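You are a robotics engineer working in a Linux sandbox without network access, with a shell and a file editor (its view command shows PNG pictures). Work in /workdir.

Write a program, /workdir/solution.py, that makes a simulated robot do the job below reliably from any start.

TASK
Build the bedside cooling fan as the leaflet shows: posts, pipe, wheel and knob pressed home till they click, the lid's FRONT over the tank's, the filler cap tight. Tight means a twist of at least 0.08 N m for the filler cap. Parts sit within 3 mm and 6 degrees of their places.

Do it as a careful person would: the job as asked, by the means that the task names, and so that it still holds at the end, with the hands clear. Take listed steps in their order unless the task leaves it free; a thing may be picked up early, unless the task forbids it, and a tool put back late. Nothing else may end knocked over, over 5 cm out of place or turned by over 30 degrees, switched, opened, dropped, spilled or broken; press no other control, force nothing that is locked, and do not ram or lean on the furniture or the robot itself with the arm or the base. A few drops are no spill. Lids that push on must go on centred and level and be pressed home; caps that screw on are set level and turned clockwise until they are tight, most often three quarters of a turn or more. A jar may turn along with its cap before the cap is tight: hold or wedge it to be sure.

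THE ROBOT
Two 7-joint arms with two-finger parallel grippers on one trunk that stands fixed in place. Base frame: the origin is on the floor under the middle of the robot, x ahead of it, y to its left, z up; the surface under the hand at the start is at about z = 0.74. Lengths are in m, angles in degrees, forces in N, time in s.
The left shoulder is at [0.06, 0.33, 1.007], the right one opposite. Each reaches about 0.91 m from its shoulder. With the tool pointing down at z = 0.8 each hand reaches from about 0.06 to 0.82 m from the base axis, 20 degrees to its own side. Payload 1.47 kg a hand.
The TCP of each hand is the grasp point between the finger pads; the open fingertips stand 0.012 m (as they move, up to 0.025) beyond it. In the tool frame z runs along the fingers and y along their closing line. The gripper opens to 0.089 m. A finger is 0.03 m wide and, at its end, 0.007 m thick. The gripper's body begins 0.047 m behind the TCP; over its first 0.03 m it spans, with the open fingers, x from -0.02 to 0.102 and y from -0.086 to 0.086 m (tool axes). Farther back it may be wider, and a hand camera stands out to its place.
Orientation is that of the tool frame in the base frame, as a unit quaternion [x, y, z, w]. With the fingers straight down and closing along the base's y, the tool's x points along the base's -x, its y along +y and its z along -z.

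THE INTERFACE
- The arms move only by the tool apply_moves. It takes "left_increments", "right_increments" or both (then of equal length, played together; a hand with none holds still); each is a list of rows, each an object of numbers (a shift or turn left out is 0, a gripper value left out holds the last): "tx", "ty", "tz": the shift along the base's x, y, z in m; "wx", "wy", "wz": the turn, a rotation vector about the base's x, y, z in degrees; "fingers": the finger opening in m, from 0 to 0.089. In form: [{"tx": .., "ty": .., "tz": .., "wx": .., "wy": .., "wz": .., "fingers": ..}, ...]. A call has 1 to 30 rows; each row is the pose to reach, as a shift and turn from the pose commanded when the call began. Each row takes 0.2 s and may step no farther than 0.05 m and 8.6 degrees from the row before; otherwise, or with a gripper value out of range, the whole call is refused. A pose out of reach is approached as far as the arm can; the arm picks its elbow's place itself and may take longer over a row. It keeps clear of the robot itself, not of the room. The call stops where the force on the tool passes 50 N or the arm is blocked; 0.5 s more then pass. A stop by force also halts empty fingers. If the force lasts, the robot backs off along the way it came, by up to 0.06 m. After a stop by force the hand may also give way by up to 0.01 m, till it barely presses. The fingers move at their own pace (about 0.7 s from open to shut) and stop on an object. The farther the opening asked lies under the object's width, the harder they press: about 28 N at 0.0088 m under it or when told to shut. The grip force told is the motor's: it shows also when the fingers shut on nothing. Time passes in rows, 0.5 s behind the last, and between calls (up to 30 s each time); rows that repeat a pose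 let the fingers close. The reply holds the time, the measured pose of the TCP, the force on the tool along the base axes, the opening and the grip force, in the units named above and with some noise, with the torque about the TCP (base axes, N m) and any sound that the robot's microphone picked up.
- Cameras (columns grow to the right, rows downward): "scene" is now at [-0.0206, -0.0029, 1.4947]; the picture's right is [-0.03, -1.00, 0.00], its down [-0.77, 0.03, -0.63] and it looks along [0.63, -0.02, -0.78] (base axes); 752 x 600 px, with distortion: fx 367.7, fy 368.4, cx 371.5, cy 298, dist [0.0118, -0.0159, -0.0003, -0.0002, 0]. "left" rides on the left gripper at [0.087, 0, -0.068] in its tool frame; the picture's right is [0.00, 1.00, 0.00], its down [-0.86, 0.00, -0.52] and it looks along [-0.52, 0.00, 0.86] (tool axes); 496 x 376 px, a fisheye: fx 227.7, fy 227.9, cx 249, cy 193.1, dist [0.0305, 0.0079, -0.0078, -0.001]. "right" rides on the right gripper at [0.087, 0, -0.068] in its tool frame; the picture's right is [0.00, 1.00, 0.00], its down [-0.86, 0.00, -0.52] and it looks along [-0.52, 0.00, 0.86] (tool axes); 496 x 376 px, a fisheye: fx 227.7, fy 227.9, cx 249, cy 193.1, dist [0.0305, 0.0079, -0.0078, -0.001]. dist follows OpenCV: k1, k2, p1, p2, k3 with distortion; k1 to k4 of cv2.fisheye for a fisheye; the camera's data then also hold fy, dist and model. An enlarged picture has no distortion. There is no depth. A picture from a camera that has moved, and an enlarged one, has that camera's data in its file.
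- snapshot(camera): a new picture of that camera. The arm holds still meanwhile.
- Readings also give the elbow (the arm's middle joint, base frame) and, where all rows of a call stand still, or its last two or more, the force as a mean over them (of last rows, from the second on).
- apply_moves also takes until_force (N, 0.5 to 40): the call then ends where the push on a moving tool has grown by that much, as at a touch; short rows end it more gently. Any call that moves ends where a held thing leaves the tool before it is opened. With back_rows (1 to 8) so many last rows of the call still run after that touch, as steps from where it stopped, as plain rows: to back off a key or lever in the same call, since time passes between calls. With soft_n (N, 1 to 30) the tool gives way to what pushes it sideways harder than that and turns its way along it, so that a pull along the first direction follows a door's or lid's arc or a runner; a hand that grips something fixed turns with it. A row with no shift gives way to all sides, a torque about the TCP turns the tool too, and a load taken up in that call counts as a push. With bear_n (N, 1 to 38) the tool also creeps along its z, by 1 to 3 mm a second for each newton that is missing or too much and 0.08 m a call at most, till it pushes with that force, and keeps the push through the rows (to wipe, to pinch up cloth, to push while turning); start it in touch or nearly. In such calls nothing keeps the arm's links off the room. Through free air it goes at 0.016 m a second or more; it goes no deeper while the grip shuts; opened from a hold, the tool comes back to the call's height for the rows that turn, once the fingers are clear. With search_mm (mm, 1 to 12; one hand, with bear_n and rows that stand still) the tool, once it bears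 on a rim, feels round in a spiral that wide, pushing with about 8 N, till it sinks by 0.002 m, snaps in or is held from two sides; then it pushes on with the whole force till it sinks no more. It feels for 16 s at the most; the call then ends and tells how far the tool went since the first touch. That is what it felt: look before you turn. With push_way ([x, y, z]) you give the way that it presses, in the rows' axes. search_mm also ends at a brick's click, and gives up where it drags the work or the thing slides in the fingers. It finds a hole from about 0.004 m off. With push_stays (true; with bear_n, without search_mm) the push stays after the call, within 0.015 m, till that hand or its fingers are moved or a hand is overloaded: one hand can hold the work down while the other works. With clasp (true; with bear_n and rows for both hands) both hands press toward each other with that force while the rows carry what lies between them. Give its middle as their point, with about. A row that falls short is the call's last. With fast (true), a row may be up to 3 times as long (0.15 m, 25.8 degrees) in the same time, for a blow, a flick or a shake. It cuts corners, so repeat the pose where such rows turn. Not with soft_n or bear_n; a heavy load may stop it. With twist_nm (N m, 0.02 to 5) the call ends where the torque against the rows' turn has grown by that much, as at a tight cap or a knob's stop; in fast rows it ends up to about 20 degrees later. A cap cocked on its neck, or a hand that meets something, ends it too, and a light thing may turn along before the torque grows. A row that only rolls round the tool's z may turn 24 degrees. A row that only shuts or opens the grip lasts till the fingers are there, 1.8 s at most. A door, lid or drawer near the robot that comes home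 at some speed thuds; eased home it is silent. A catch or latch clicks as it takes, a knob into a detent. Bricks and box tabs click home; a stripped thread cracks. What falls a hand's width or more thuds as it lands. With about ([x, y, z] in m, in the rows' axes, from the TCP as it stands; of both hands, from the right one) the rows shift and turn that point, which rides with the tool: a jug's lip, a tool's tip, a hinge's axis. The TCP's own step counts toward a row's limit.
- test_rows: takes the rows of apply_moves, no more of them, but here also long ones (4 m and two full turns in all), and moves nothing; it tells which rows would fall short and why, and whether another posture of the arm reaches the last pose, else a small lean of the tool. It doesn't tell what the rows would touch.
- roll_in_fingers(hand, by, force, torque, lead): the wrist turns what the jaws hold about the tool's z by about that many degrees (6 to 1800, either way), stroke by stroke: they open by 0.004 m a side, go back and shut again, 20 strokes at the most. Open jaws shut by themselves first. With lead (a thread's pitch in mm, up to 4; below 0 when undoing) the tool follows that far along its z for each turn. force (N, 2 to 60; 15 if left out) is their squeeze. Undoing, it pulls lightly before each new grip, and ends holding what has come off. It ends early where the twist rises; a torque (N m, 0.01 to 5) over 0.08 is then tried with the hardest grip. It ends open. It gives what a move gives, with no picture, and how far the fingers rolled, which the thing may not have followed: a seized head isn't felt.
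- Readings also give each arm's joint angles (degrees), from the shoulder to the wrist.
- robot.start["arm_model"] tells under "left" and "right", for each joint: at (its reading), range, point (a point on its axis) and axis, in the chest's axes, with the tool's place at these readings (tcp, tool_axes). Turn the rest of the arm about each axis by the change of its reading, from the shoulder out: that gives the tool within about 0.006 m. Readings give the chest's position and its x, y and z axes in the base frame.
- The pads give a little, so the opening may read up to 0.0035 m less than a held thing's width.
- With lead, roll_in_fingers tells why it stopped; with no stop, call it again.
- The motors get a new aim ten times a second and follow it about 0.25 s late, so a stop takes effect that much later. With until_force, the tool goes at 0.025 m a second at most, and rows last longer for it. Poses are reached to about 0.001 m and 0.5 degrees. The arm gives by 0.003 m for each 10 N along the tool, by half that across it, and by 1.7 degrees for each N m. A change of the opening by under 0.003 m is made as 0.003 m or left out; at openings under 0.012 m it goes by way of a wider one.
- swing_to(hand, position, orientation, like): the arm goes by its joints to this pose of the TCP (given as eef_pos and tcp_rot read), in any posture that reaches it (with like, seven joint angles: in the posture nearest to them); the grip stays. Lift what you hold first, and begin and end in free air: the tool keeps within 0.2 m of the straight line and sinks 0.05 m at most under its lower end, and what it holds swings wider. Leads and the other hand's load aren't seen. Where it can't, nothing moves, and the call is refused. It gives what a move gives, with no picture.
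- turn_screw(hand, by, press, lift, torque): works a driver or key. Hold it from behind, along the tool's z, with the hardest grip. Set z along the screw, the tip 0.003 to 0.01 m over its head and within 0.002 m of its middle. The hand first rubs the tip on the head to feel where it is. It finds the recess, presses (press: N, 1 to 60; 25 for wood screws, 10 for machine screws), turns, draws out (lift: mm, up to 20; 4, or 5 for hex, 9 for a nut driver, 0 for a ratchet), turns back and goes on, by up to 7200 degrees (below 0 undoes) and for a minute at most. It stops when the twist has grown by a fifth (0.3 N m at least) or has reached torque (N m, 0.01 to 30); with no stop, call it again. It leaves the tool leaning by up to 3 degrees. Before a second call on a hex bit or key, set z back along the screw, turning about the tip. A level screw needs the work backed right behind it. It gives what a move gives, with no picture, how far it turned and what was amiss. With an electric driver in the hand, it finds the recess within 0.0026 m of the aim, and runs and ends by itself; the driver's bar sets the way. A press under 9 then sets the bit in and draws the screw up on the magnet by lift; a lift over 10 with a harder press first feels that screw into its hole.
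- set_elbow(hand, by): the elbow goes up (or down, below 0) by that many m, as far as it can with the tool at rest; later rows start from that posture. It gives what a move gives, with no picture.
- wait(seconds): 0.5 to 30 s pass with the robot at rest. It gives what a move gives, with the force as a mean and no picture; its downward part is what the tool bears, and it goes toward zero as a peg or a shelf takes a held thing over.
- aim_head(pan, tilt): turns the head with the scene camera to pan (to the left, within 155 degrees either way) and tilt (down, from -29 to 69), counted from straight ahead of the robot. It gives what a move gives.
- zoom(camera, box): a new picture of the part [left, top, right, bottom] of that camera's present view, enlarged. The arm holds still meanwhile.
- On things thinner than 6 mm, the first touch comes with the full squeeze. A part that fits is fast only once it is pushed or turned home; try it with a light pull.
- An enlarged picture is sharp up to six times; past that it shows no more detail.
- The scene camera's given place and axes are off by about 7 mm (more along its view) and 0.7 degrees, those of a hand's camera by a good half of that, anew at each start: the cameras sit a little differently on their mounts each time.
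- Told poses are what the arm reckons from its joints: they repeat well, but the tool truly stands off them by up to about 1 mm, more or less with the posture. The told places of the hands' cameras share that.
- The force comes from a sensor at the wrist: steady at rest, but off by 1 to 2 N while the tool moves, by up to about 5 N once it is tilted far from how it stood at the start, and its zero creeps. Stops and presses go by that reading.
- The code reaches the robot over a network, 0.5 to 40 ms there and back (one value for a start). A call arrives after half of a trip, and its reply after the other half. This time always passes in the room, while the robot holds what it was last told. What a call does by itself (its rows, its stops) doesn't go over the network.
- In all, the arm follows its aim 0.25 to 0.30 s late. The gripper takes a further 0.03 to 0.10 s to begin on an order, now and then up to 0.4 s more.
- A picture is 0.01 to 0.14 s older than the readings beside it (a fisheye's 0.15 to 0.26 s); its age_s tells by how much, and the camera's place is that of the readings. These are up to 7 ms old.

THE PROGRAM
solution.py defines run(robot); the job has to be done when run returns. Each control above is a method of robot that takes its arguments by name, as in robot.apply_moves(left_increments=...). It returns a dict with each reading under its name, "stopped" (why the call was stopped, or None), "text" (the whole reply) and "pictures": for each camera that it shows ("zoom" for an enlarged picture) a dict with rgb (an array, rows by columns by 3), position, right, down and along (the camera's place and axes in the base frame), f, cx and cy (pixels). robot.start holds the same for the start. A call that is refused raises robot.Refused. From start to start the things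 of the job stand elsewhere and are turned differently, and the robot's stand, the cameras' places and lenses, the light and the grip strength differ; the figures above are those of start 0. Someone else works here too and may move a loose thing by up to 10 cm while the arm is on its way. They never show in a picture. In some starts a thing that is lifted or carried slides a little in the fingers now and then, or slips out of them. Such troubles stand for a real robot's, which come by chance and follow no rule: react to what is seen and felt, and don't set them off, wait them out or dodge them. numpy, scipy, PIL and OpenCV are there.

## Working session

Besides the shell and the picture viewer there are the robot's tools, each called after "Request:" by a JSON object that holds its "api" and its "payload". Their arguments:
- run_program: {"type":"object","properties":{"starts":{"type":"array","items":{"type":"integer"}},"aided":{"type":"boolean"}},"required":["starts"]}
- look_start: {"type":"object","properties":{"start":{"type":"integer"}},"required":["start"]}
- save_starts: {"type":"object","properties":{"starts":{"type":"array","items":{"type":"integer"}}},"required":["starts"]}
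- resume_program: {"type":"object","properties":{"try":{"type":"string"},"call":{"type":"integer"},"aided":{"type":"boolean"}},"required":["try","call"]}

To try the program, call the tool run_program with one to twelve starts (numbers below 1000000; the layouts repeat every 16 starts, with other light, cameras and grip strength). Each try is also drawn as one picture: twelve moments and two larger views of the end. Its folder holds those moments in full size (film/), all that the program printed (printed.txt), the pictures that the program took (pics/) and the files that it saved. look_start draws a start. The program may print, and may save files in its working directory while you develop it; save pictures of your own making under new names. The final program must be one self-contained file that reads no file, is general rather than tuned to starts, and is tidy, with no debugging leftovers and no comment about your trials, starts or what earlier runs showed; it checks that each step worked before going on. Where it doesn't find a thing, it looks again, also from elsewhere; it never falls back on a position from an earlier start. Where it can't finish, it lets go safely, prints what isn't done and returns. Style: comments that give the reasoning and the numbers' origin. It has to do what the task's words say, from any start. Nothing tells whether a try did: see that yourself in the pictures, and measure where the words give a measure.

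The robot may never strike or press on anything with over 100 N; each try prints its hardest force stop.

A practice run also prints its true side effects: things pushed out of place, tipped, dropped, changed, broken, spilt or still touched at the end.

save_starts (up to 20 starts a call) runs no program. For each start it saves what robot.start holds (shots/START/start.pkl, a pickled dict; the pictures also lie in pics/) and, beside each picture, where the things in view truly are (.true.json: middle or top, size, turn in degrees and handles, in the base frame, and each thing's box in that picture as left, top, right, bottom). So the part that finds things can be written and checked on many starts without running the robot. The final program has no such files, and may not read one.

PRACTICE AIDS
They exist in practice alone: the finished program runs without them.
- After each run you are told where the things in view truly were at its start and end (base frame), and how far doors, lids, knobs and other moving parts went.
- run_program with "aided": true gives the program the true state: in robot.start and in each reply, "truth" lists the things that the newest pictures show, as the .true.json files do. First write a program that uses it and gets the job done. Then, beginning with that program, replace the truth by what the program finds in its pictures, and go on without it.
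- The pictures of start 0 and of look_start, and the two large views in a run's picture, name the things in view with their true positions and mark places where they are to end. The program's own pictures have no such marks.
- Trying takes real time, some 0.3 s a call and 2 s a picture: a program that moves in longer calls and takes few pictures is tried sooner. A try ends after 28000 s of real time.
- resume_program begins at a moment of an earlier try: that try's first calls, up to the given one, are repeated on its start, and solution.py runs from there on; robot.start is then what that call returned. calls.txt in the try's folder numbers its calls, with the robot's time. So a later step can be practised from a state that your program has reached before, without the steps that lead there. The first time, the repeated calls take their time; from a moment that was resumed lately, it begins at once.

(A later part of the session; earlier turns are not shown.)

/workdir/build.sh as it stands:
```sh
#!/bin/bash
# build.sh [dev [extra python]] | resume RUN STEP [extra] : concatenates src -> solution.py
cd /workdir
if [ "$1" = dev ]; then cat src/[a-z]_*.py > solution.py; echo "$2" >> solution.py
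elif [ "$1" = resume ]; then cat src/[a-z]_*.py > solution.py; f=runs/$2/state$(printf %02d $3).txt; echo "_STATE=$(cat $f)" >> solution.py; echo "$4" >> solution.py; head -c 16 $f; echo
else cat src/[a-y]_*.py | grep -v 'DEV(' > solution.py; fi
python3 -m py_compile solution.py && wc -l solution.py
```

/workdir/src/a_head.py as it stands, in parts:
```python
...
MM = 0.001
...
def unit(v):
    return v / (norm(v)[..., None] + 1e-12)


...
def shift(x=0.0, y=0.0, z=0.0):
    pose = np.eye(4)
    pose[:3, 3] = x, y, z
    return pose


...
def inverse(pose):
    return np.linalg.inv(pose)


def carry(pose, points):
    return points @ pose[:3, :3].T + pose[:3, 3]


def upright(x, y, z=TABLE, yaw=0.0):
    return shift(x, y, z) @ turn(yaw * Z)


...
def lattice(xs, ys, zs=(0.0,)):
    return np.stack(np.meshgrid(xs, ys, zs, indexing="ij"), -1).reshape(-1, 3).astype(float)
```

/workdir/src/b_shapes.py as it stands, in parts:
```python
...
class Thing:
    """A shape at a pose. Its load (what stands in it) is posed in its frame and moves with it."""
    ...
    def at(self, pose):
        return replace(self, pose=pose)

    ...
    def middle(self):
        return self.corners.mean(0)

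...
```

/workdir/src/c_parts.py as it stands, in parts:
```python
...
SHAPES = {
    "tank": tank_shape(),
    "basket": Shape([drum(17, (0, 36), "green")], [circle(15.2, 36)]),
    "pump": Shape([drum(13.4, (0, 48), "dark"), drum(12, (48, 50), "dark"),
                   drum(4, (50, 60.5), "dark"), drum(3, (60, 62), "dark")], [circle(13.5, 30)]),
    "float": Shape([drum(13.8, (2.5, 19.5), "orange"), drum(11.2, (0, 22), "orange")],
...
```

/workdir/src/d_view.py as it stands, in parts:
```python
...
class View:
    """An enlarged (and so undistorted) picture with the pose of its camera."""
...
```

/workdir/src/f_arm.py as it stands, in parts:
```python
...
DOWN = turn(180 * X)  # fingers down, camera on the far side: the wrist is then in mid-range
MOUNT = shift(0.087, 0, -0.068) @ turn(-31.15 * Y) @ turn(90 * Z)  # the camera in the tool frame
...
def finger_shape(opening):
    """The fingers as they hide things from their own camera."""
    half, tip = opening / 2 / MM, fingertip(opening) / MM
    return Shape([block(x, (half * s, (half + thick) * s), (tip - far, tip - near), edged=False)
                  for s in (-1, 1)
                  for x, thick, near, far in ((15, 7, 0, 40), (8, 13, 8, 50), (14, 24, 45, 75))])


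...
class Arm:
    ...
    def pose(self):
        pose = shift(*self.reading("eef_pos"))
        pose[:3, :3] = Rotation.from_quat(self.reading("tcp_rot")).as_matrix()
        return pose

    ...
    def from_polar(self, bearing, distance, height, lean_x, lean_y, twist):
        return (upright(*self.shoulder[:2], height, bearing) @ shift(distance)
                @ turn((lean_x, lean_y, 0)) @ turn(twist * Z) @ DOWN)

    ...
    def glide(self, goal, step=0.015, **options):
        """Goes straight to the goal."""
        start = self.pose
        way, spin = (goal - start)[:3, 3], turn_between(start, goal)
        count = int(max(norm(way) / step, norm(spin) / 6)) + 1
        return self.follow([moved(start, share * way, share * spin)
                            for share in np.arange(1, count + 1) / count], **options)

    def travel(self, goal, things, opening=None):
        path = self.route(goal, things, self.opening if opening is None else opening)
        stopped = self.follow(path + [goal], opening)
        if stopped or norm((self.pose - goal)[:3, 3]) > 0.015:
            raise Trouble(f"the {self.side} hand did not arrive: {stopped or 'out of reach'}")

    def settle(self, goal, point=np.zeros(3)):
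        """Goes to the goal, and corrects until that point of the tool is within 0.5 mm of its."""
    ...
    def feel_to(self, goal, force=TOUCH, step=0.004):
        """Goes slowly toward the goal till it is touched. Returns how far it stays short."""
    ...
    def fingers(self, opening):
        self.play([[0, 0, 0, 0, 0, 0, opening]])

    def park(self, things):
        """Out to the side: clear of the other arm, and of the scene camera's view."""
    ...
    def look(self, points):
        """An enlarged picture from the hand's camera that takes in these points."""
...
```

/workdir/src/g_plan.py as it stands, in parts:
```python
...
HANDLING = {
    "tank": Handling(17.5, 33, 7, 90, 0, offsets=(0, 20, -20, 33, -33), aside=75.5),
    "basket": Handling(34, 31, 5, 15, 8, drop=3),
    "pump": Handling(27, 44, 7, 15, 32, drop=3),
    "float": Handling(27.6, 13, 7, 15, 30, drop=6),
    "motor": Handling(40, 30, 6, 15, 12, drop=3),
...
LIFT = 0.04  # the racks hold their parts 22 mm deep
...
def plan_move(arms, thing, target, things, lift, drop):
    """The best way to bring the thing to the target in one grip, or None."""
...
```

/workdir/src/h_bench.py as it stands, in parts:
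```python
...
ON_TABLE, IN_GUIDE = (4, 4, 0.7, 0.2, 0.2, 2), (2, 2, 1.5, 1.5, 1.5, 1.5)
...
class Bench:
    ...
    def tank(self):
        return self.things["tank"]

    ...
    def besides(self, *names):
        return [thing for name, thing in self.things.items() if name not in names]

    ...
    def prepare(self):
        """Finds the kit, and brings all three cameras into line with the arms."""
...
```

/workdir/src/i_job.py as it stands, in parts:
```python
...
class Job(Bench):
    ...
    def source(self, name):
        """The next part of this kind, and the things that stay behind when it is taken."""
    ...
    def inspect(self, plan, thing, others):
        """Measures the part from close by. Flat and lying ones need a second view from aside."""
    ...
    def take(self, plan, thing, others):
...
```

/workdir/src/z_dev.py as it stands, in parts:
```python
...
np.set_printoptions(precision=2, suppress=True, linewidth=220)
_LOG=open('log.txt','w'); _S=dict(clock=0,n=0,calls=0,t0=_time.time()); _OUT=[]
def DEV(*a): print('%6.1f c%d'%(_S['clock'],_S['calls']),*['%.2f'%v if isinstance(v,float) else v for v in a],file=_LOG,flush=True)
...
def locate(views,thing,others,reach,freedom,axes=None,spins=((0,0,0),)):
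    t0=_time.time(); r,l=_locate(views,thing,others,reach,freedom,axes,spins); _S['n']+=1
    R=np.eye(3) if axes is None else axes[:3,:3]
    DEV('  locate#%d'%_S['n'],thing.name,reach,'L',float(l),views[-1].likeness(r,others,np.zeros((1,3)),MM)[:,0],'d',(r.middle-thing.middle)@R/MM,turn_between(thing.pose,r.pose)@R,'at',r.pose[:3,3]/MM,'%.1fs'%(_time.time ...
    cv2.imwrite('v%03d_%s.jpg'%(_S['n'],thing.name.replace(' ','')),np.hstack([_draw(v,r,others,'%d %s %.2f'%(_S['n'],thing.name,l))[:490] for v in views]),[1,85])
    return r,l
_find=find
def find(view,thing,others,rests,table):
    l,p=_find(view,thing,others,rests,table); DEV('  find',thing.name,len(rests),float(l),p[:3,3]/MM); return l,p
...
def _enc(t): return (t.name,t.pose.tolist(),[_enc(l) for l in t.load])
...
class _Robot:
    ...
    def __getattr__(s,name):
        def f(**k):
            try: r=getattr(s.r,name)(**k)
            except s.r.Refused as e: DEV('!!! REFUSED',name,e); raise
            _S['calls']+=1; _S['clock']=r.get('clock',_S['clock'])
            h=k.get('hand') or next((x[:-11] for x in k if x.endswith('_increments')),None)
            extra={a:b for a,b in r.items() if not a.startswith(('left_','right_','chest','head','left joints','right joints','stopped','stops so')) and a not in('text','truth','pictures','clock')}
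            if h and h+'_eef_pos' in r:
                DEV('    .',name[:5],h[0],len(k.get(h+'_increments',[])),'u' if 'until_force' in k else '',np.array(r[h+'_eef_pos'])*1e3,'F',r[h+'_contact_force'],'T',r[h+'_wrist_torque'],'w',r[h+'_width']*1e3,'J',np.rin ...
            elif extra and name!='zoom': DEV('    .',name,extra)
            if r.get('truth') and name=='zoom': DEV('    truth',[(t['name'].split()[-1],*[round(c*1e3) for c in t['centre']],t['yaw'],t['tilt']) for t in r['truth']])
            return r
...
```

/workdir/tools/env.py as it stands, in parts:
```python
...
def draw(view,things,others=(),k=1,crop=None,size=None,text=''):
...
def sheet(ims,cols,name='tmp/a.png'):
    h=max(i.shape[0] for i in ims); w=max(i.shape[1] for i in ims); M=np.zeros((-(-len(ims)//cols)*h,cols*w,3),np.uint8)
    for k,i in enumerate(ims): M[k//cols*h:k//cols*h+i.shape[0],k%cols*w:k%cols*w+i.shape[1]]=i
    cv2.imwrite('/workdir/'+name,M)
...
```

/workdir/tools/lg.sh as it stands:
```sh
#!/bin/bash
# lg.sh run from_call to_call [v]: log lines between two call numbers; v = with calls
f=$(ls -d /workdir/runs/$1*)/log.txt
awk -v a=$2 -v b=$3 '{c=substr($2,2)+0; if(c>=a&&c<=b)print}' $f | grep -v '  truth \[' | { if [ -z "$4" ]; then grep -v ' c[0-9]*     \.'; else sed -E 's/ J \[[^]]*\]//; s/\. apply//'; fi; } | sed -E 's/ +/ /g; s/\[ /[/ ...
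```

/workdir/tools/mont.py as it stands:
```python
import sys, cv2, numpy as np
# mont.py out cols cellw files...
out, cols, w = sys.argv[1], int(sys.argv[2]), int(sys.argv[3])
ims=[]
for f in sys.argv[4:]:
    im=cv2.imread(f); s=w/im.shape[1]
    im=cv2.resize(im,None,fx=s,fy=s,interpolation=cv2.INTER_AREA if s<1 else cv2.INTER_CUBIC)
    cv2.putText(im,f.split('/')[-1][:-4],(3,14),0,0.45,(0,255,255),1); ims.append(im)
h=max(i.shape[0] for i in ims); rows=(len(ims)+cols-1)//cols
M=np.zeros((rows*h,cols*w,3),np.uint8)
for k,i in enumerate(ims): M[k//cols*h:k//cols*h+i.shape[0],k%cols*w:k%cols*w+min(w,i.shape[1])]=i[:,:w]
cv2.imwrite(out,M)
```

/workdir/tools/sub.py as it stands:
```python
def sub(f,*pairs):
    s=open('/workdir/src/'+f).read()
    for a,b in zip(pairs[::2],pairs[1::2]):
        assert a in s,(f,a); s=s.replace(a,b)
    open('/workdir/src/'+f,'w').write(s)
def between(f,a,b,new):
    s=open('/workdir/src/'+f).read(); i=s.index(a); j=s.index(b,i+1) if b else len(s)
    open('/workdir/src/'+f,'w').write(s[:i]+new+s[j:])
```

```bash
cd /workdir && tools/lg.sh 013_start28 276 311 v | grep -v " l 1 \| r 1 "; tools/lg.sh 013_start28 355 390 v | grep -v " l 1 \| r 1 "; grep -h "truth" runs/013_start28/log.txt | awk '$2=="c292"||$2=="c296"||$2=="c295"||$2=="c311"' | grep -o "^.\{14\}\|('pad[^)]*)\|('tank[^)]*)" | tr '\n' ' '
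```

```text
 467.7 c278 l 6 [636.6 431.7 951.5] F [-0.2, -0.3, 0.1] T [0.06, -0.05, 0.0] w 54.70 
 468.8 c280 locate#88 pad (20, 20, 0) L 0.72 [0.71 0.7] d [3.27 8.02 -1.43] [-0.12 0.09 -0.32] at [640.52 439.1 744.57] 0.3s
 468.8 c280 locate#89 pad (5, 5, 6) L 0.71 [0.72 0.68] d [-0.38 0.05 -0.65] [-0.05 0.35 0.02] at [639.72 439.09 743.92] 0.8s
 468.8 c280 take pad left merit 1.85 lean 0.00 [0. 0. 135.08]
 471.2 c281 l 3 [642. 440.1 948.8] F [-0.2, 0.1, 0.5] T [-0.01, -0.05, 0.0] w 28.80 
 472.1 c282 l 2 [640.6 439. 923.2] F [-0.4, -0.3, 0.3] T [0.04, -0.05, 0.01] w 28.80 
 477.2 c286 l 12 u [641.5 439.8 878.9] F [-0.1, -0.3, 0.4] T [0.07, -0.03, -0.01] w 28.80 
 480.6 c289 l 5 [640.1 439. 918.7] F [-0.2, -0.2, -0.2] T [0.02, -0.04, -0.01] w 15.10 
 480.6 c289 deliver
 485.7 c290 l 23 [550.1 41.8 1043.] F [-0.3, -0.2, -0.1] T [0.04, -0.05, 0.01] w 14.80 
 486.9 c292 locate#90 pad (5.0, 0, 10) L 0.79 [0.71 0.87] d [-0.93 -0.69 -1.43] [0.3 -0.02 0.21] at [551.4 42.07 909.35] 0.2s
 486.9 c292 locate#91 tank (10, 10, 0) L 0.81 [0.74 0.88] d [-0.61 -0.36 0.05] [-0. -0. 0.13] at [491.93 47. 740.05] 0.1s
 491.6 c294 l 16 u [548.6 41.8 979.1] F [0.0, -0.4, 0.3] T [0.06, -0.01, -0.01] w 14.80 
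 495.1 c295 l 15 u [548.9 41.2 921.1] F [-0.3, -0.2, -0.2] T [0.05, -0.07, 0.0] w 14.80 
 496.2 c297 locate#92 pad (1.5, 0, 3) L 0.81 [0.71 0.9] d [-1.34 0.41 0.83] [-0.23 -0.62 -0.04] at [549.78 43.01 786.41] 0.1s
 496.2 c297 locate#93 tank (3, 3, 0) L 0.81 [0.74 0.88] d [-0.37 0.08 -0.03] [0.03 -0.01 0.2] at [491.57 47.09 739.97] 0.1s
 500.8 c300 l 29 u [549.1 40.1 901.5] F [-0.2, -0.2, 0.8] T [0.03, -0.01, -0.01] w 14.80 in row 12 (left hand): TOUCH 
 501.9 c301 l 20 u [549.5 40.1 901.5] F [-0.5, -0.2, 0.3] T [0.0, -0.04, -0.02] w 14.80 in row 3 (left hand): TOUCH 
 501.9 c301 press 15 18.92
 502.8 c302 l 2 [548.6 41.1 901.1] F [0.3, 0.9, 7.0] T [-0.17, -0.01, 0.01] w 14.80 
 503.8 c303 l 2 [548.6 42.8 900.2] F [-0.3, 2.1, 12.5] T [-0.16, 0.13, -0.03] w 14.80 
 504.7 c304 l 2 [548.5 44.2 899.5] F [0.1, 3.6, 13.9] T [-0.21, 0.03, -0.01] w 14.80 
 505.6 c305 l 2 [548.8 45.7 898.2] F [0.0, 4.6, 15.1] T [-0.15, 0.08, -0.05] w 14.80 
 506.8 c306 l 3 [548.4 45.3 898.3] F [0.6, -0.6, 0.6] T [-0.04, -0.11, -0.01] w 14.80 
 506.8 c306 let_go pad foot in seat [-4.64 -0.94 15.72] 
 509.2 c308 l 5 [548.3 46.2 942.9] F [0.1, 0.0, -0.2] T [0.0, -0.01, 0.0] w 20.90 
 509.2 c308 confirm
 510.1 c309 l 2 [548.5 45.9 968.] F [-0.3, -0.1, 0.4] T [0.02, -0.06, 0.0] w 88.70 
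 511.2 c311 locate#94 tank (6, 6, 0) L 0.83 [0.74 0.91] d [-0.17 -0.36 0.07] [-0.01 -0. 0.04] at [491.41 46.73 740.07] 0.1s
 511.2 c311 locate#95 pad (4, 4, 0) L 0.71 [0.72 0.7] d [-0.63 -0.34 -0.06] [0.28 -0.3 0.18] at [548.41 41.76 748.02] 0.1s
 511.2 c311 confirm pad 0.7114023 [0.03 -0.28 -0.06] [0.28 -0.3 0.18] 
 511.2 c311 === STEP 7 pad real 524
 574.5 c355 locate#104 pad (20, 20, 0) L 0.79 [0.72 0.88] d [2.95 8.13 -1.31] [-0.04 -0.12 -0.3] at [630.35 530.75 744.69] 0.3s
 574.5 c355 locate#105 pad (5, 5, 6) L 0.80 [0.72 0.88] d [0.39 0.13 -0.54] [-0.03 0.32 -0.04] at [630.34 530.84 744.15] 1.0s
 574.5 c355 take pad left merit 2.00 lean 0.00 [0. 0. 135.08]
 577.1 c356 l 3 [631.4 531.1 948.6] F [-0.4, -0.5, 0.1] T [0.08, -0.07, 0.01] w 28.80 
 578.2 c357 l 2 [630.2 531. 924.1] F [-0.1, -0.3, 0.1] T [0.05, -0.02, -0.01] w 28.80 
 581.8 c359 l 12 u [630.6 530.2 878.7] F [-0.1, -0.2, 0.2] T [0.04, -0.02, -0.01] w 28.80 
 587.4 c365 l 5 [630.9 530.2 919.] F [-0.5, -0.2, -0.7] T [0.03, -0.09, -0.01] w 14.80 
 587.4 c365 deliver
 592.5 c366 l 23 [496. 105. 1042.6] F [-0.3, -0.4, -0.4] T [0.06, -0.06, 0.0] w 14.80 
 593.6 c368 locate#106 pad (5.0, 0, 10) L 0.82 [0.72 0.93] d [-0.61 -0.52 -1.19] [0.16 0.86 -0.05] at [496.46 105.13 908.72] 0.2s
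 593.6 c368 locate#107 tank (10, 10, 0) L 0.80 [0.78 0.82] d [-0.3 0.17 0.05] [-0. -0. 0.5] at [491.25 47.21 740.05] 0.1s
 599.9 c372 l 16 u [498.1 104.4 980.] F [-0.5, -0.3, -0.2] T [0.05, -0.08, 0.01] w 14.80 
 603.4 c373 l 15 u [498.1 103.9 921.3] F [-0.2, -0.2, -0.3] T [0.03, -0.05, 0.01] w 14.80 
 604.5 c375 locate#108 pad (1.5, 0, 3) L 0.66 [0.53 0.79] d [-2.75 -0.07 1.52] [-0.11 -1.67 0.15] at [492.52 103.94 785.83] 0.1s
 604.5 c375 locate#109 tank (3, 3, 0) L 0.76 [0.78 0.74] d [-0.2 -0.04 0.08] [-0.01 -0.01 0.32] at [491.05 47.17 740.08] 0.1s
 610.4 c380 l 29 u [499.3 103.4 902.8] F [-3.4, 0.2, 1.1] T [0.03, 0.25, -0.04] w 14.80 in row 11 (left hand): TOUCH 
 611.6 c381 l 20 u [499.3 103.1 902.9] F [-3.1, -0.1, 1.2] T [0.04, 0.26, -0.04] w 14.80 in row 3 (left hand): TOUCH 
 611.6 c381 press 15 19.27
 612.5 c382 l 2 [497.9 103.8 902.7] F [-5.1, 1.0, 8.9] T [0.11, 0.18, 0.01] w 14.80 
 613.4 c383 l 2 [497. 104.5 901.8] F [-6.4, 1.1, 14.6] T [0.04, 0.09, -0.01] w 14.80 
 614.4 c384 l 2 [496. 104.7 901.7] F [-5.7, 0.9, 15.8] T [0.03, -0.1, -0.01] w 14.80 
 615.5 c385 l 3 [497.5 105.2 902.2] F [0.0, -0.2, 0.8] T [0.0, -0.06, 0.0] w 14.80 
 615.5 c385 let_go pad foot in seat [-0.35 0.45 18.57] 
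 618.0 c387 l 5 [496.3 105.6 946.9] F [0.0, -0.2, 0.1] T [0.04, -0.03, -0.01] w 20.90 
 618.0 c387 confirm
 618.9 c388 l 2 [496.1 105.5 971.2] F [0.1, -0.2, 0.0] T [0.03, 0.02, 0.01] w 88.40 
 620.0 c390 locate#110 tank (6, 6, 0) L 0.80 [0.79 0.81] d [0.27 -0. -0.03] [-0. -0.01 0.11] at [491.32 47.17 739.97] 0.1s
 620.0 c390 locate#111 pad (4, 4, 0) L 0.64 [0.48 0.8] d [-1.86 0.27 0.78] [-0.22 -0.74 -0.44] at [494.77 104.5 748.75] 0.1s
 620.0 c390 confirm pad 0.6402267 [-0.96 -0.07 0.78] [-0.22 -0.74 -0.44] 
 620.0 c390 === STEP 9 post real 645
 486.9 c292    ('tank', 491, 47, 771, -95.0, 0) ('pad', 631, 530, 815, 6.0, 0) ('pad', 636, 485, 815, 6.0, 0) ('pad', 550, 41, 980, -95.0, 1)  511.2 c311    ('tank', 491, 47, 771, -95.0, 0) ('pad', 631, 530, 815, 6.0, 0) ('pad', 636, 485, 815, 6.0, 0) ('pad', 548, 51, 826, -95.0, 14) 
```

View /workdir/runs/013_start28/film.png

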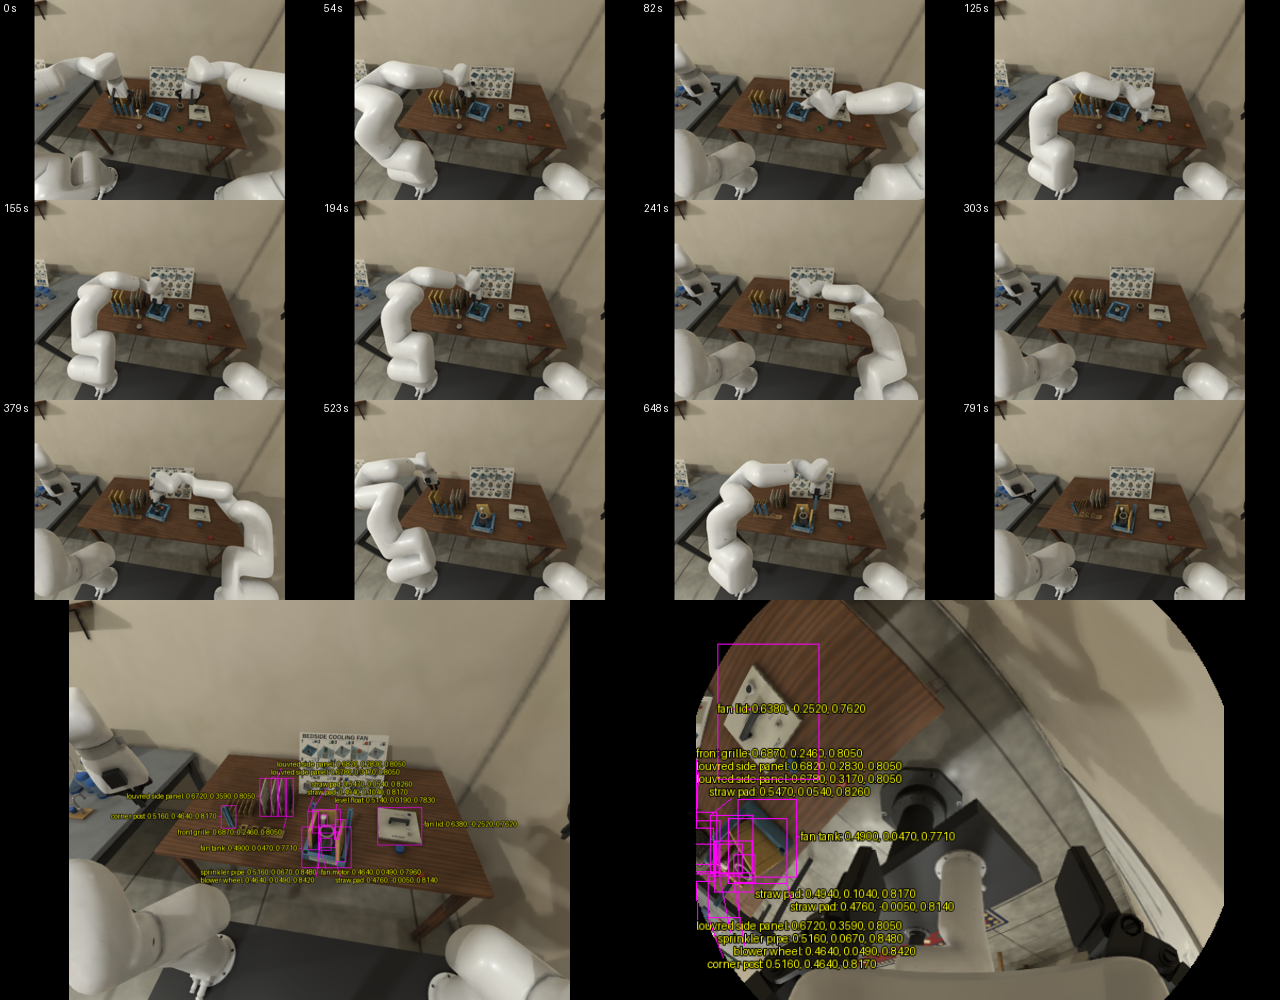

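```bash
cd /workdir && tools/lg.sh 013_start28 466 505 v | grep -v " l 1 \| r 1 "; cd runs/013_start28; python3 ../../tools/mont.py ../../tmp/a.png 3 496 v090* v092* v108* v095* v113* v115*; ls | grep post | tr '\n' ' '; ls pics | tail -3; cat pics/$(ls pics | grep json | tail -1) | head -c 600
```

```text
 723.4 c466 locate#126 tank (6, 6, 0) L 0.73 [0.68 0.78] d [0.16 -0.27 0.03] [-0. 0.01 -0.18] at [490.95 47.22 740.03] 0.2s
 723.4 c466 locate#127 post (4, 4, 0) L 0.86 [0.77 0.95] d [-0.37 0.03 0.78] [-0.07 0.68 0.22] at [567.88 112.47 762.79] 0.0s
 723.4 c466 confirm post 0.86114645 [0.17 -1.17 0.78] [-0.07 0.68 0.22] snap
 723.4 c466 === STEP 11 post real 782
 728.0 c467 l 16 [517.7 409.7 953.] F [-0.3, 0.1, 0.4] T [-0.02, -0.05, -0.01] w 59.60 
 729.1 c469 locate#128 post (20, 20, 0) L 0.82 [0.76 0.89] d [-1.57 4.9 0.36] [-0.08 -0.05 0.44] at [516.4 414.5 748.36] 0.2s
 729.1 c469 locate#129 post (5, 5, 6) L 0.83 [0.76 0.9] d [-0.15 -0.09 1.85] [0.06 1.44 0.61] at [514.52 414.48 750.24] 0.8s
 729.1 c469 take post left merit 1.99 lean 0.00 [0. 0. 135.09]
 731.4 c470 l 3 [519.9 414.1 955.4] F [-0.2, 0.3, 0.1] T [-0.04, -0.05, -0.01] w 33.70 
 732.3 c471 l 2 [518.6 415.1 930.1] F [-0.5, 0.0, 0.2] T [0.0, -0.08, 0.01] w 33.70 
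 736.7 c474 l 12 u [517.5 414.8 885.2] F [-0.4, 0.2, 0.2] T [-0.01, -0.08, 0.0] w 33.70 
 741.6 c479 l 5 [517.3 414.6 926.2] F [-0.4, 0.0, -0.3] T [0.0, -0.08, -0.01] w 20.00 
 741.6 c479 deliver
 747.3 c480 l 26 [412.4 -18.2 1049.1] F [-0.3, 0.3, -0.3] T [-0.03, -0.06, -0.01] w 20.00 
 748.4 c482 locate#130 post (5.0, 0, 10) L 0.87 [0.79 0.94] d [2.64 -0.46 0.37] [0.05 0.9 0.01] at [416.1 -19.09 913.66] 0.2s
 748.4 c482 locate#131 tank (10, 10, 0) L 0.81 [0.82 0.8] d [-0. -0.5 0.08] [0. -0. -0.02] at [490.95 46.72 740.08] 0.1s
 753.2 c484 l 17 u [411.8 -20. 1003.1] F [-0.7, 0.2, 0.8] T [-0.01, -0.01, 0.0] w 20.00 in row 15 (left hand): TOUCH 
 754.3 c485 l 21 u [411.5 -19.6 1003.] F [-0.5, 0.4, 0.6] T [-0.05, -0.07, 0.0] w 20.00 in row 3 (left hand): TOUCH 
 755.4 c487 locate#132 post (1.5, 0, 3) L 0.87 [0.81 0.94] d [0.13 0.07 -0.05] [-0.12 0.04 0.01] at [412.95 -19.74 867.46] 0.1s
 755.4 c487 locate#133 tank (3, 3, 0) L 0.82 [0.85 0.79] d [0.36 0.06 0.1] [0. 0. -0.28] at [491.31 46.77 740.1] 0.1s
 757.4 c488 l 6 [411.8 -18.1 919.7] F [-0.4, -0.1, 0.1] T [-0.08, -0.1, -0.01] w 20.00 
 764.5 c492 l 22 u [410.6 -19.3 878.] F [-0.7, -0.1, 0.5] T [-0.04, -0.1, 0.0] w 20.00 
 764.5 c492 press 38 -16.64
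 765.6 c493 l 3 [410.7 -19.3 878.1] F [-1.0, -0.1, 0.0] T [-0.02, -0.09, 0.01] w 20.00 
 765.6 c493 let_go post foot in seat [0.81 -0.07 -19.53] 
 768.1 c495 l 5 [410.8 -18.6 922.5] F [-0.3, 0.6, 0.1] T [-0.09, -0.06, -0.01] w 26.50 {'heard': 'thud'}
 769.4 c496 l 4 [413.3 -18.1 959.8] F [-0.5, 0.1, 0.3] T [0.0, -0.07, -0.01] w 0.00 
 770.3 c497 l 2 [413.3 -17.8 941.9] F [-0.2, 0.4, 0.5] T [-0.03, -0.06, 0.01] w 0.00 
 774.5 c500 l 11 u [413.6 -18.2 922.] F [-0.2, -0.1, 0.3] T [0.02, -0.05, -0.01] w 0.00 
 774.5 c500 press 42 12.00
 775.5 c501 l 2 [411. -16.8 916.9] F [-0.5, 0.1, 0.2] T [-0.01, -0.08, 0.0] w 0.00 
 776.4 c502 l 2 [409.7 -14.8 912.] F [-0.4, 0.0, 0.3] T [0.0, -0.08, -0.01] w 0.00 
 777.3 c503 l 2 [407.5 -12.7 906.7] F [-0.6, 0.0, 0.2] T [0.01, -0.11, 0.0] w 0.00 
 778.5 c504 l 3 [406.9 -12.8 907.] F [-0.7, 0.1, 0.5] T [-0.02, -0.11, 0.0] w 0.00 
 779.8 c505 l 4 [406.7 -12.5 941.5] F [-0.5, 0.2, 0.4] T [-0.02, -0.08, -0.01] w 0.00 
 779.8 c505 !!! TROUBLE it did not click
 779.8 c505 back_off
v073_postrack.jpg v083_postrack.jpg v112_post.jpg v113_post.jpg v114_post.jpg v116_post.jpg v119_post.jpg v120_post.jpg v121_post.jpg v122_post.jpg v124_post.jpg v127_post.jpg v128_post.jpg v129_post.jpg v130_post.jpg v132_post.jpg v137_postrack.jpg 558_zoom.png
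559_zoom.json
559_zoom.png
{"position": [-0.015, 0.0125, 1.5045], "right": [0.1421, -0.9898, 0.0], "down": [-0.6896, -0.099, -0.7174], "along": [0.7101, 0.102, -0.6967], "f": 935.9, "cx": 286.3, "cy": 167.4, "age_s": 0.046}
```

View /workdir/tmp/a.png

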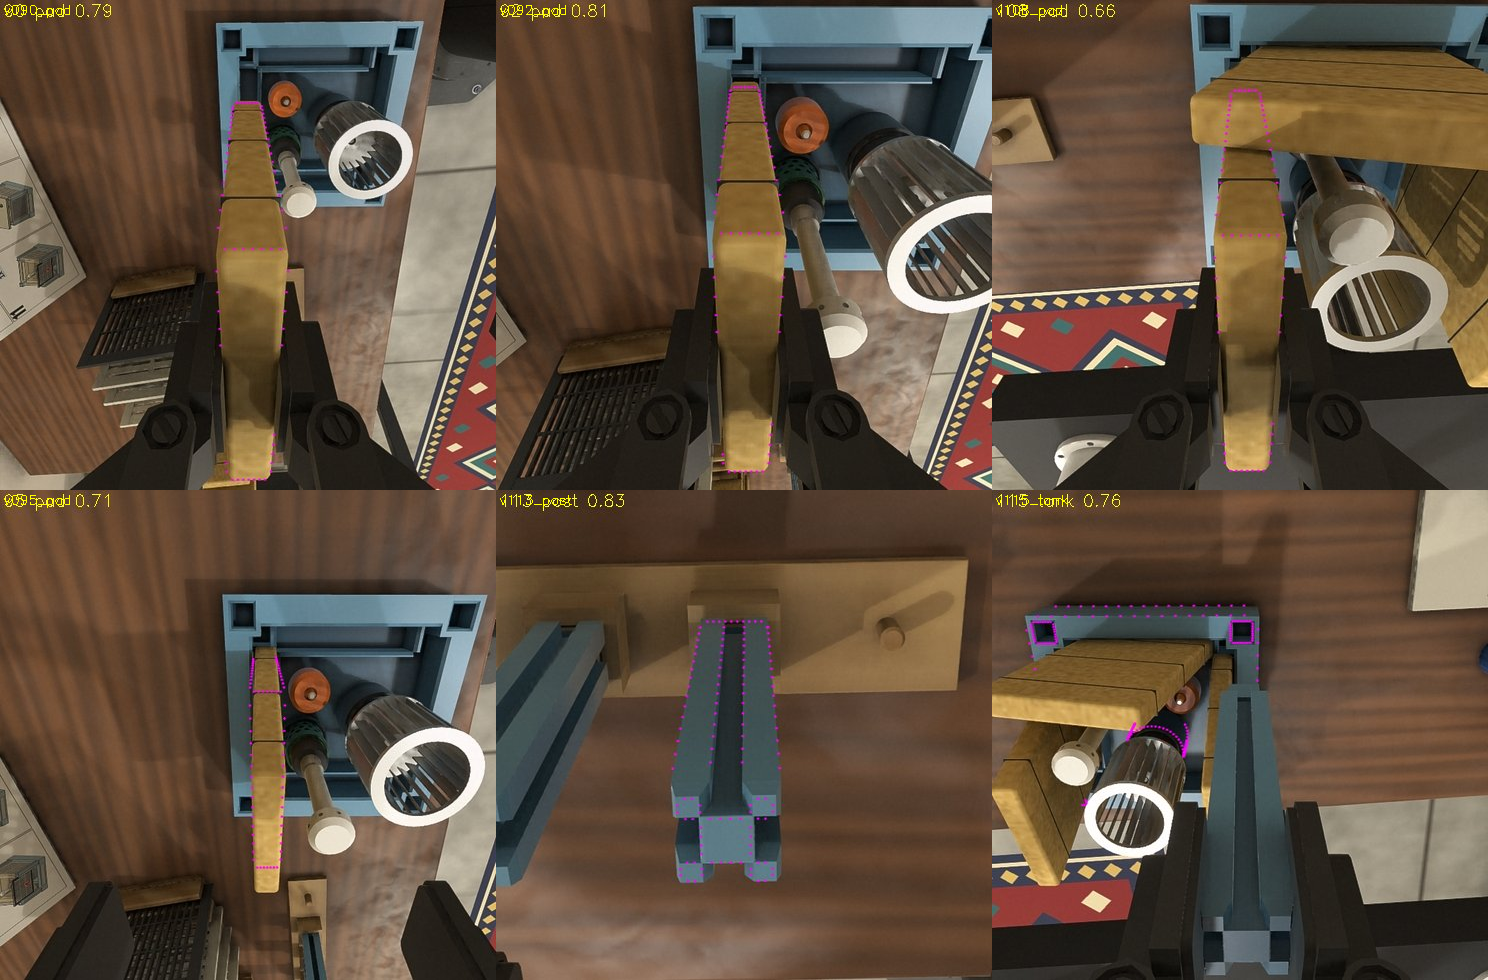

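```bash
cd /workdir
python3 - <<'E'
import sys; sys.path.insert(0,'tools')
from sub import *
sub('z_dev.py',"    return r,l\n","""    _pickle.dump(dict(n=_S['n'],call=_S['calls'],views=[_venc(v) for v in views],thing=_enc(thing),others=[_enc(o) for o in others],args=(reach,freedom,axes,spins),result=r.pose,L=l),_FITS); _FITS.flush()
    return r,l
_FITS=open('fits.pkl','wb')
def _venc(v): return dict(k=getattr(v,'k',None),pose=v.pose,white=v.white,truth=getattr(v,'truth',None),tool=v.in_front[0].pose if v.in_front else None,opening=getattr(v,'opening',0),side=getattr(v,'side',''))
_look=Arm.look
def _l(self,*a,**k):
    v=_look(self,*a,**k); v.k=_S['zooms']-1; v.truth=_S.get('truth'); v.opening=self.opening; v.side=self.side; return v
Arm.look=_l
""","n=0,calls=0,","n=0,calls=0,zooms=0,","            if r.get('truth') and name=='zoom'","            if name=='zoom': _S['zooms']+=1; _S['truth']=r.get('truth')\n            if r.get('truth') and name=='zoom'")
E
cat >> tools/env.py <<'E'
import json
def dec(e): return Thing(e[0],SHAPES[e[0]],np.array(e[1]),tuple(map(dec,e[2])))
def load_view(run,e):
    f=sorted(glob.glob(f'/workdir/runs/{run}/pics/*_zoom.png'),key=lambda s:int(s.split('/')[-1].split('_')[0]))[e['k']]
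    p=json.load(open(f[:-3]+'json')); p['rgb']=cv2.imread(f)[...,::-1].copy()
    v=View(p,e['pose'],e['white'],[Thing('fingers',finger_shape(e['opening']),e['tool'])] if e['tool'] is not None else ()); v.truth=e['truth']; v.tool=e['tool']; v.side=e['side']; v.opening=e['opening']; return v
def load_fits(run):
    f=open(f'/workdir/runs/{run}/fits.pkl','rb'); out=[]
    while True:
        try: out.append(pickle.load(f))
        except EOFError: return out
E
cat > dev/show.py <<'E'
def _run(robot):
    job=Job(robot); job.prepare(); L,R=job.arms
    x=job.tank.pose[0,3]
    names=['post','pad','panel','grille'] if x<0.62 else ['knob','cap','wheel','float']
    for name in names:
        thing,others=job.source(name)
        plan=plan_move(job.arms,thing,thing.pose,others,LIFT,0); A=plan.arm; B=R if A is L else L
        thing=job.inspect(plan,thing,others); plan=plan_move([A],thing,thing.pose,others,LIFT,0)
        job.take(plan,thing,others); home=A.pose; A.glide(shift(z=LIFT)@A.pose,0.01)
        for i,yaw in enumerate((0,-90*A.sign)):
            A.travel(upright(0.52,0.12*A.sign,1.13,yaw)@DOWN,job.besides())
            h=A.held.at(A.pose@A.held.pose)
            for pts in (h.corners,carry(h.pose,lattice((-.07,.07),(-.05,.05)))):
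                locate([A.look(pts)],h,[],(1,1,1),IN_GUIDE)
            if i==0:
                cam=B.from_polar(60*A.sign,0.3,1.0,0,-100,0)@MOUNT; cam[:3,3]=h.middle-0.02*Z-0.23*unit(np.array([0.25,A.sign,0]))
                B.travel(cam@inverse(MOUNT),job.besides()+[h])
            cs=h.corners; top=cs[cs[:,2]>h.middle[2]]; bot=cs[cs[:,2]<h.middle[2]]
            vs=[B.look(p) for p in ((cs,top,bot) if h.shape.height>0.1 else (cs,))]
            locate(vs,h,[],(4,4,4),IN_GUIDE)
        B.park(job.besides())
        A.travel(shift(z=LIFT)@home,job.besides()); A.settle(shift(z=0.028)@home); A.feel_to(home); A.fingers(HANDLING[name].width*MM+0.008); A.held=None; A.glide(A.pose@shift(z=-0.05)); job.things['x'+name]=thing
E
./build.sh dev "$(cat dev/show.py)"
```

```text
1750 solution.py
```

Request:
{"api": "run_program", "payload": {"starts": [28,17], "aided": true}}

```text
start 28: the program ran to its end; ended at 383 s after 238 calls; force stops 0; side effects: none; picture: runs/014_start28/film.png
truly, at the start (base frame, m): fan tank middle [0.594, 0.104, 0.771], turned -104.0 degrees; pump basket middle [0.445, -0.081, 0.758], turned -180.0 degrees; water pump middle [0.511, -0.162, 0.771], turned 30.0 degrees; level float middle [0.526, -0.458, 0.751], turned 109.0 degrees; fan motor middle [0.41, 0.227, 0.767], turned 40.0 degrees; straw pad middle [0.631, 0.53, 0.815], turned 6.0 degrees; straw pad middle [0.636, 0.485, 0.815], turned 6.0 degrees; straw pad middle [0.64, 0.439, 0.815], turned 6.0 degrees; louvred side panel middle [0.672, 0.359, 0.805], turned 8.0 degrees; louvred side panel middle [0.678, 0.317, 0.805], turned 8.0 degrees; louvred side panel middle [0.682, 0.283, 0.805], turned 8.0 degrees; front grille middle [0.687, 0.246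, 0.805], turned 8.0 degrees; fan lid middle [0.638, -0.252, 0.762], turned -92.0 degrees; sprinkler pipe middle [0.516, 0.264, 0.791], turned -90.0 degrees; blower wheel middle [0.647, -0.081, 0.771], turned -90.0 degrees; corner post middle [0.516, 0.464, 0.817], turned -90.0 degrees
truly, at the end (base frame, m): fan tank middle [0.594, 0.104, 0.771], turned -104.0 degrees; pump basket middle [0.445, -0.081, 0.758], turned -180.0 degrees; water pump middle [0.511, -0.162, 0.771], turned 30.0 degrees; level float middle [0.526, -0.458, 0.751], turned 109.0 degrees; fan motor middle [0.41, 0.227, 0.767], turned 40.0 degrees; straw pad middle [0.631, 0.53, 0.815], turned 6.0 degrees; straw pad middle [0.636, 0.484, 0.815], turned 6.0 degrees; straw pad middle [0.641, 0.438, 0.815], turned 6.0 degrees; louvred side panel middle [0.673, 0.358, 0.805], turned 8.0 degrees; louvred side panel middle [0.678, 0.315, 0.805], turned 8.0 degrees; louvred side panel middle [0.683, 0.277, 0.805], turned 8.0 degrees; front grille middle [0.687, 0.238, 0.805], turned 8.0 degrees; fan lid middle [0.638, -0.252, 0.762], turned -92.0 degrees; sprinkler pipe middle [0.516, 0.264, 0.791], turned -90.0 degrees; blower wheel middle [0.647, -0.081, 0.771], turned -90.0 degrees; corner post middle [0.516, 0.464, 0.817], turned -90.0 degrees

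start 17: the program ran to its end; ended at 347 s after 186 calls; force stops 0; side effects: none; picture: runs/014_start17/film.png
truly, at the start (base frame, m): fan tank middle [0.648, 0.081, 0.771], turned -100.0 degrees; pump basket middle [0.416, 0.129, 0.758], turned -170.0 degrees; water pump middle [0.508, 0.062, 0.771], turned -163.0 degrees; level float middle [0.459, -0.007, 0.751], turned -164.0 degrees; fan motor middle [0.493, -0.273, 0.767], turned 73.0 degrees; straw pad middle [0.625, 0.537, 0.815], turned -27.0 degrees; straw pad middle [0.604, 0.496, 0.815], turned -27.0 degrees; straw pad middle [0.583, 0.455, 0.815], turned -27.0 degrees; louvred side panel middle [0.572, 0.38, 0.805], turned 2.0 degrees; louvred side panel middle [0.574, 0.338, 0.805], turned 2.0 degrees; louvred side panel middle [0.575, 0.304, 0.805], turned 2.0 degrees; front grille middle [0.577, 0.266, 0.805], turned 2.0 degrees; fan lid middle [0.648, -0.247, 0.762], turned -78.0 degrees; sprinkler pipe middle [0.503, 0.169, 0.75], turned -64.0 degrees; blower wheel middle [0.663, -0.076, 0.771], turned 17.0 degrees; corner post middle [0.456, 0.481, 0.817], turned -99.0 degrees
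truly, at the end (base frame, m): fan tank middle [0.648, 0.081, 0.771], turned -100.0 degrees; pump basket middle [0.416, 0.129, 0.758], turned -170.0 degrees; water pump middle [0.508, 0.062, 0.771], turned -163.0 degrees; level float middle [0.46, -0.007, 0.751], turned -165.0 degrees; fan motor middle [0.493, -0.273, 0.767], turned 73.0 degrees; straw pad middle [0.625, 0.537, 0.815], turned -27.0 degrees; straw pad middle [0.604, 0.496, 0.815], turned -27.0 degrees; straw pad middle [0.583, 0.455, 0.815], turned -27.0 degrees; louvred side panel middle [0.572, 0.38, 0.805], turned 2.0 degrees; louvred side panel middle [0.574, 0.338, 0.805], turned 2.0 degrees; louvred side panel middle [0.575, 0.304, 0.805], turned 2.0 degrees; front grille middle [0.577, 0.266, 0.805], turned 2.0 degrees; fan lid middle [0.648, -0.247, 0.762], turned -78.0 degrees; sprinkler pipe middle [0.503, 0.169, 0.75], turned -64.0 degrees; blower wheel middle [0.664, -0.077, 0.771], turned 16.0 degrees; corner post middle [0.456, 0.481, 0.817], turned -99.0 degrees
```

```bash
cd /workdir && cat > tools/t15.py <<'E'
from env import *
run=sys.argv[1]; F=load_fits(run); ims=[]
for f in F:
    if f['args'][0]==(4,4,4) and f['thing'][0] in sys.argv[2].split(','):
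        t=dec(f['thing']).at(f['result'])
        for e in f['views']:
            v=load_view(run,e); ims.append(draw(v,[t],text=t.name))
        print(t.name,[(x['size'],x['centre'],x['tilt']) for x in v.truth if x['name'].endswith(t.name) and x['centre'][2]>0.9],t.middle*1e3)
sheet(ims,int(sys.argv[3]))
E
python3 tools/t15.py 014_start28 post,pad 4
```

```text
post [] [ 521.07  119.01 1060.54]
post [] [ 521.29  119.04 1061.24]
pad [([0.096, 0.015, 0.138], [0.519, 0.119, 1.058], 0)] [ 520.1   121.05 1058.85]
pad [([0.096, 0.015, 0.138], [0.521, 0.12, 1.058], 0)] [ 522.35  121.65 1058.83]
```

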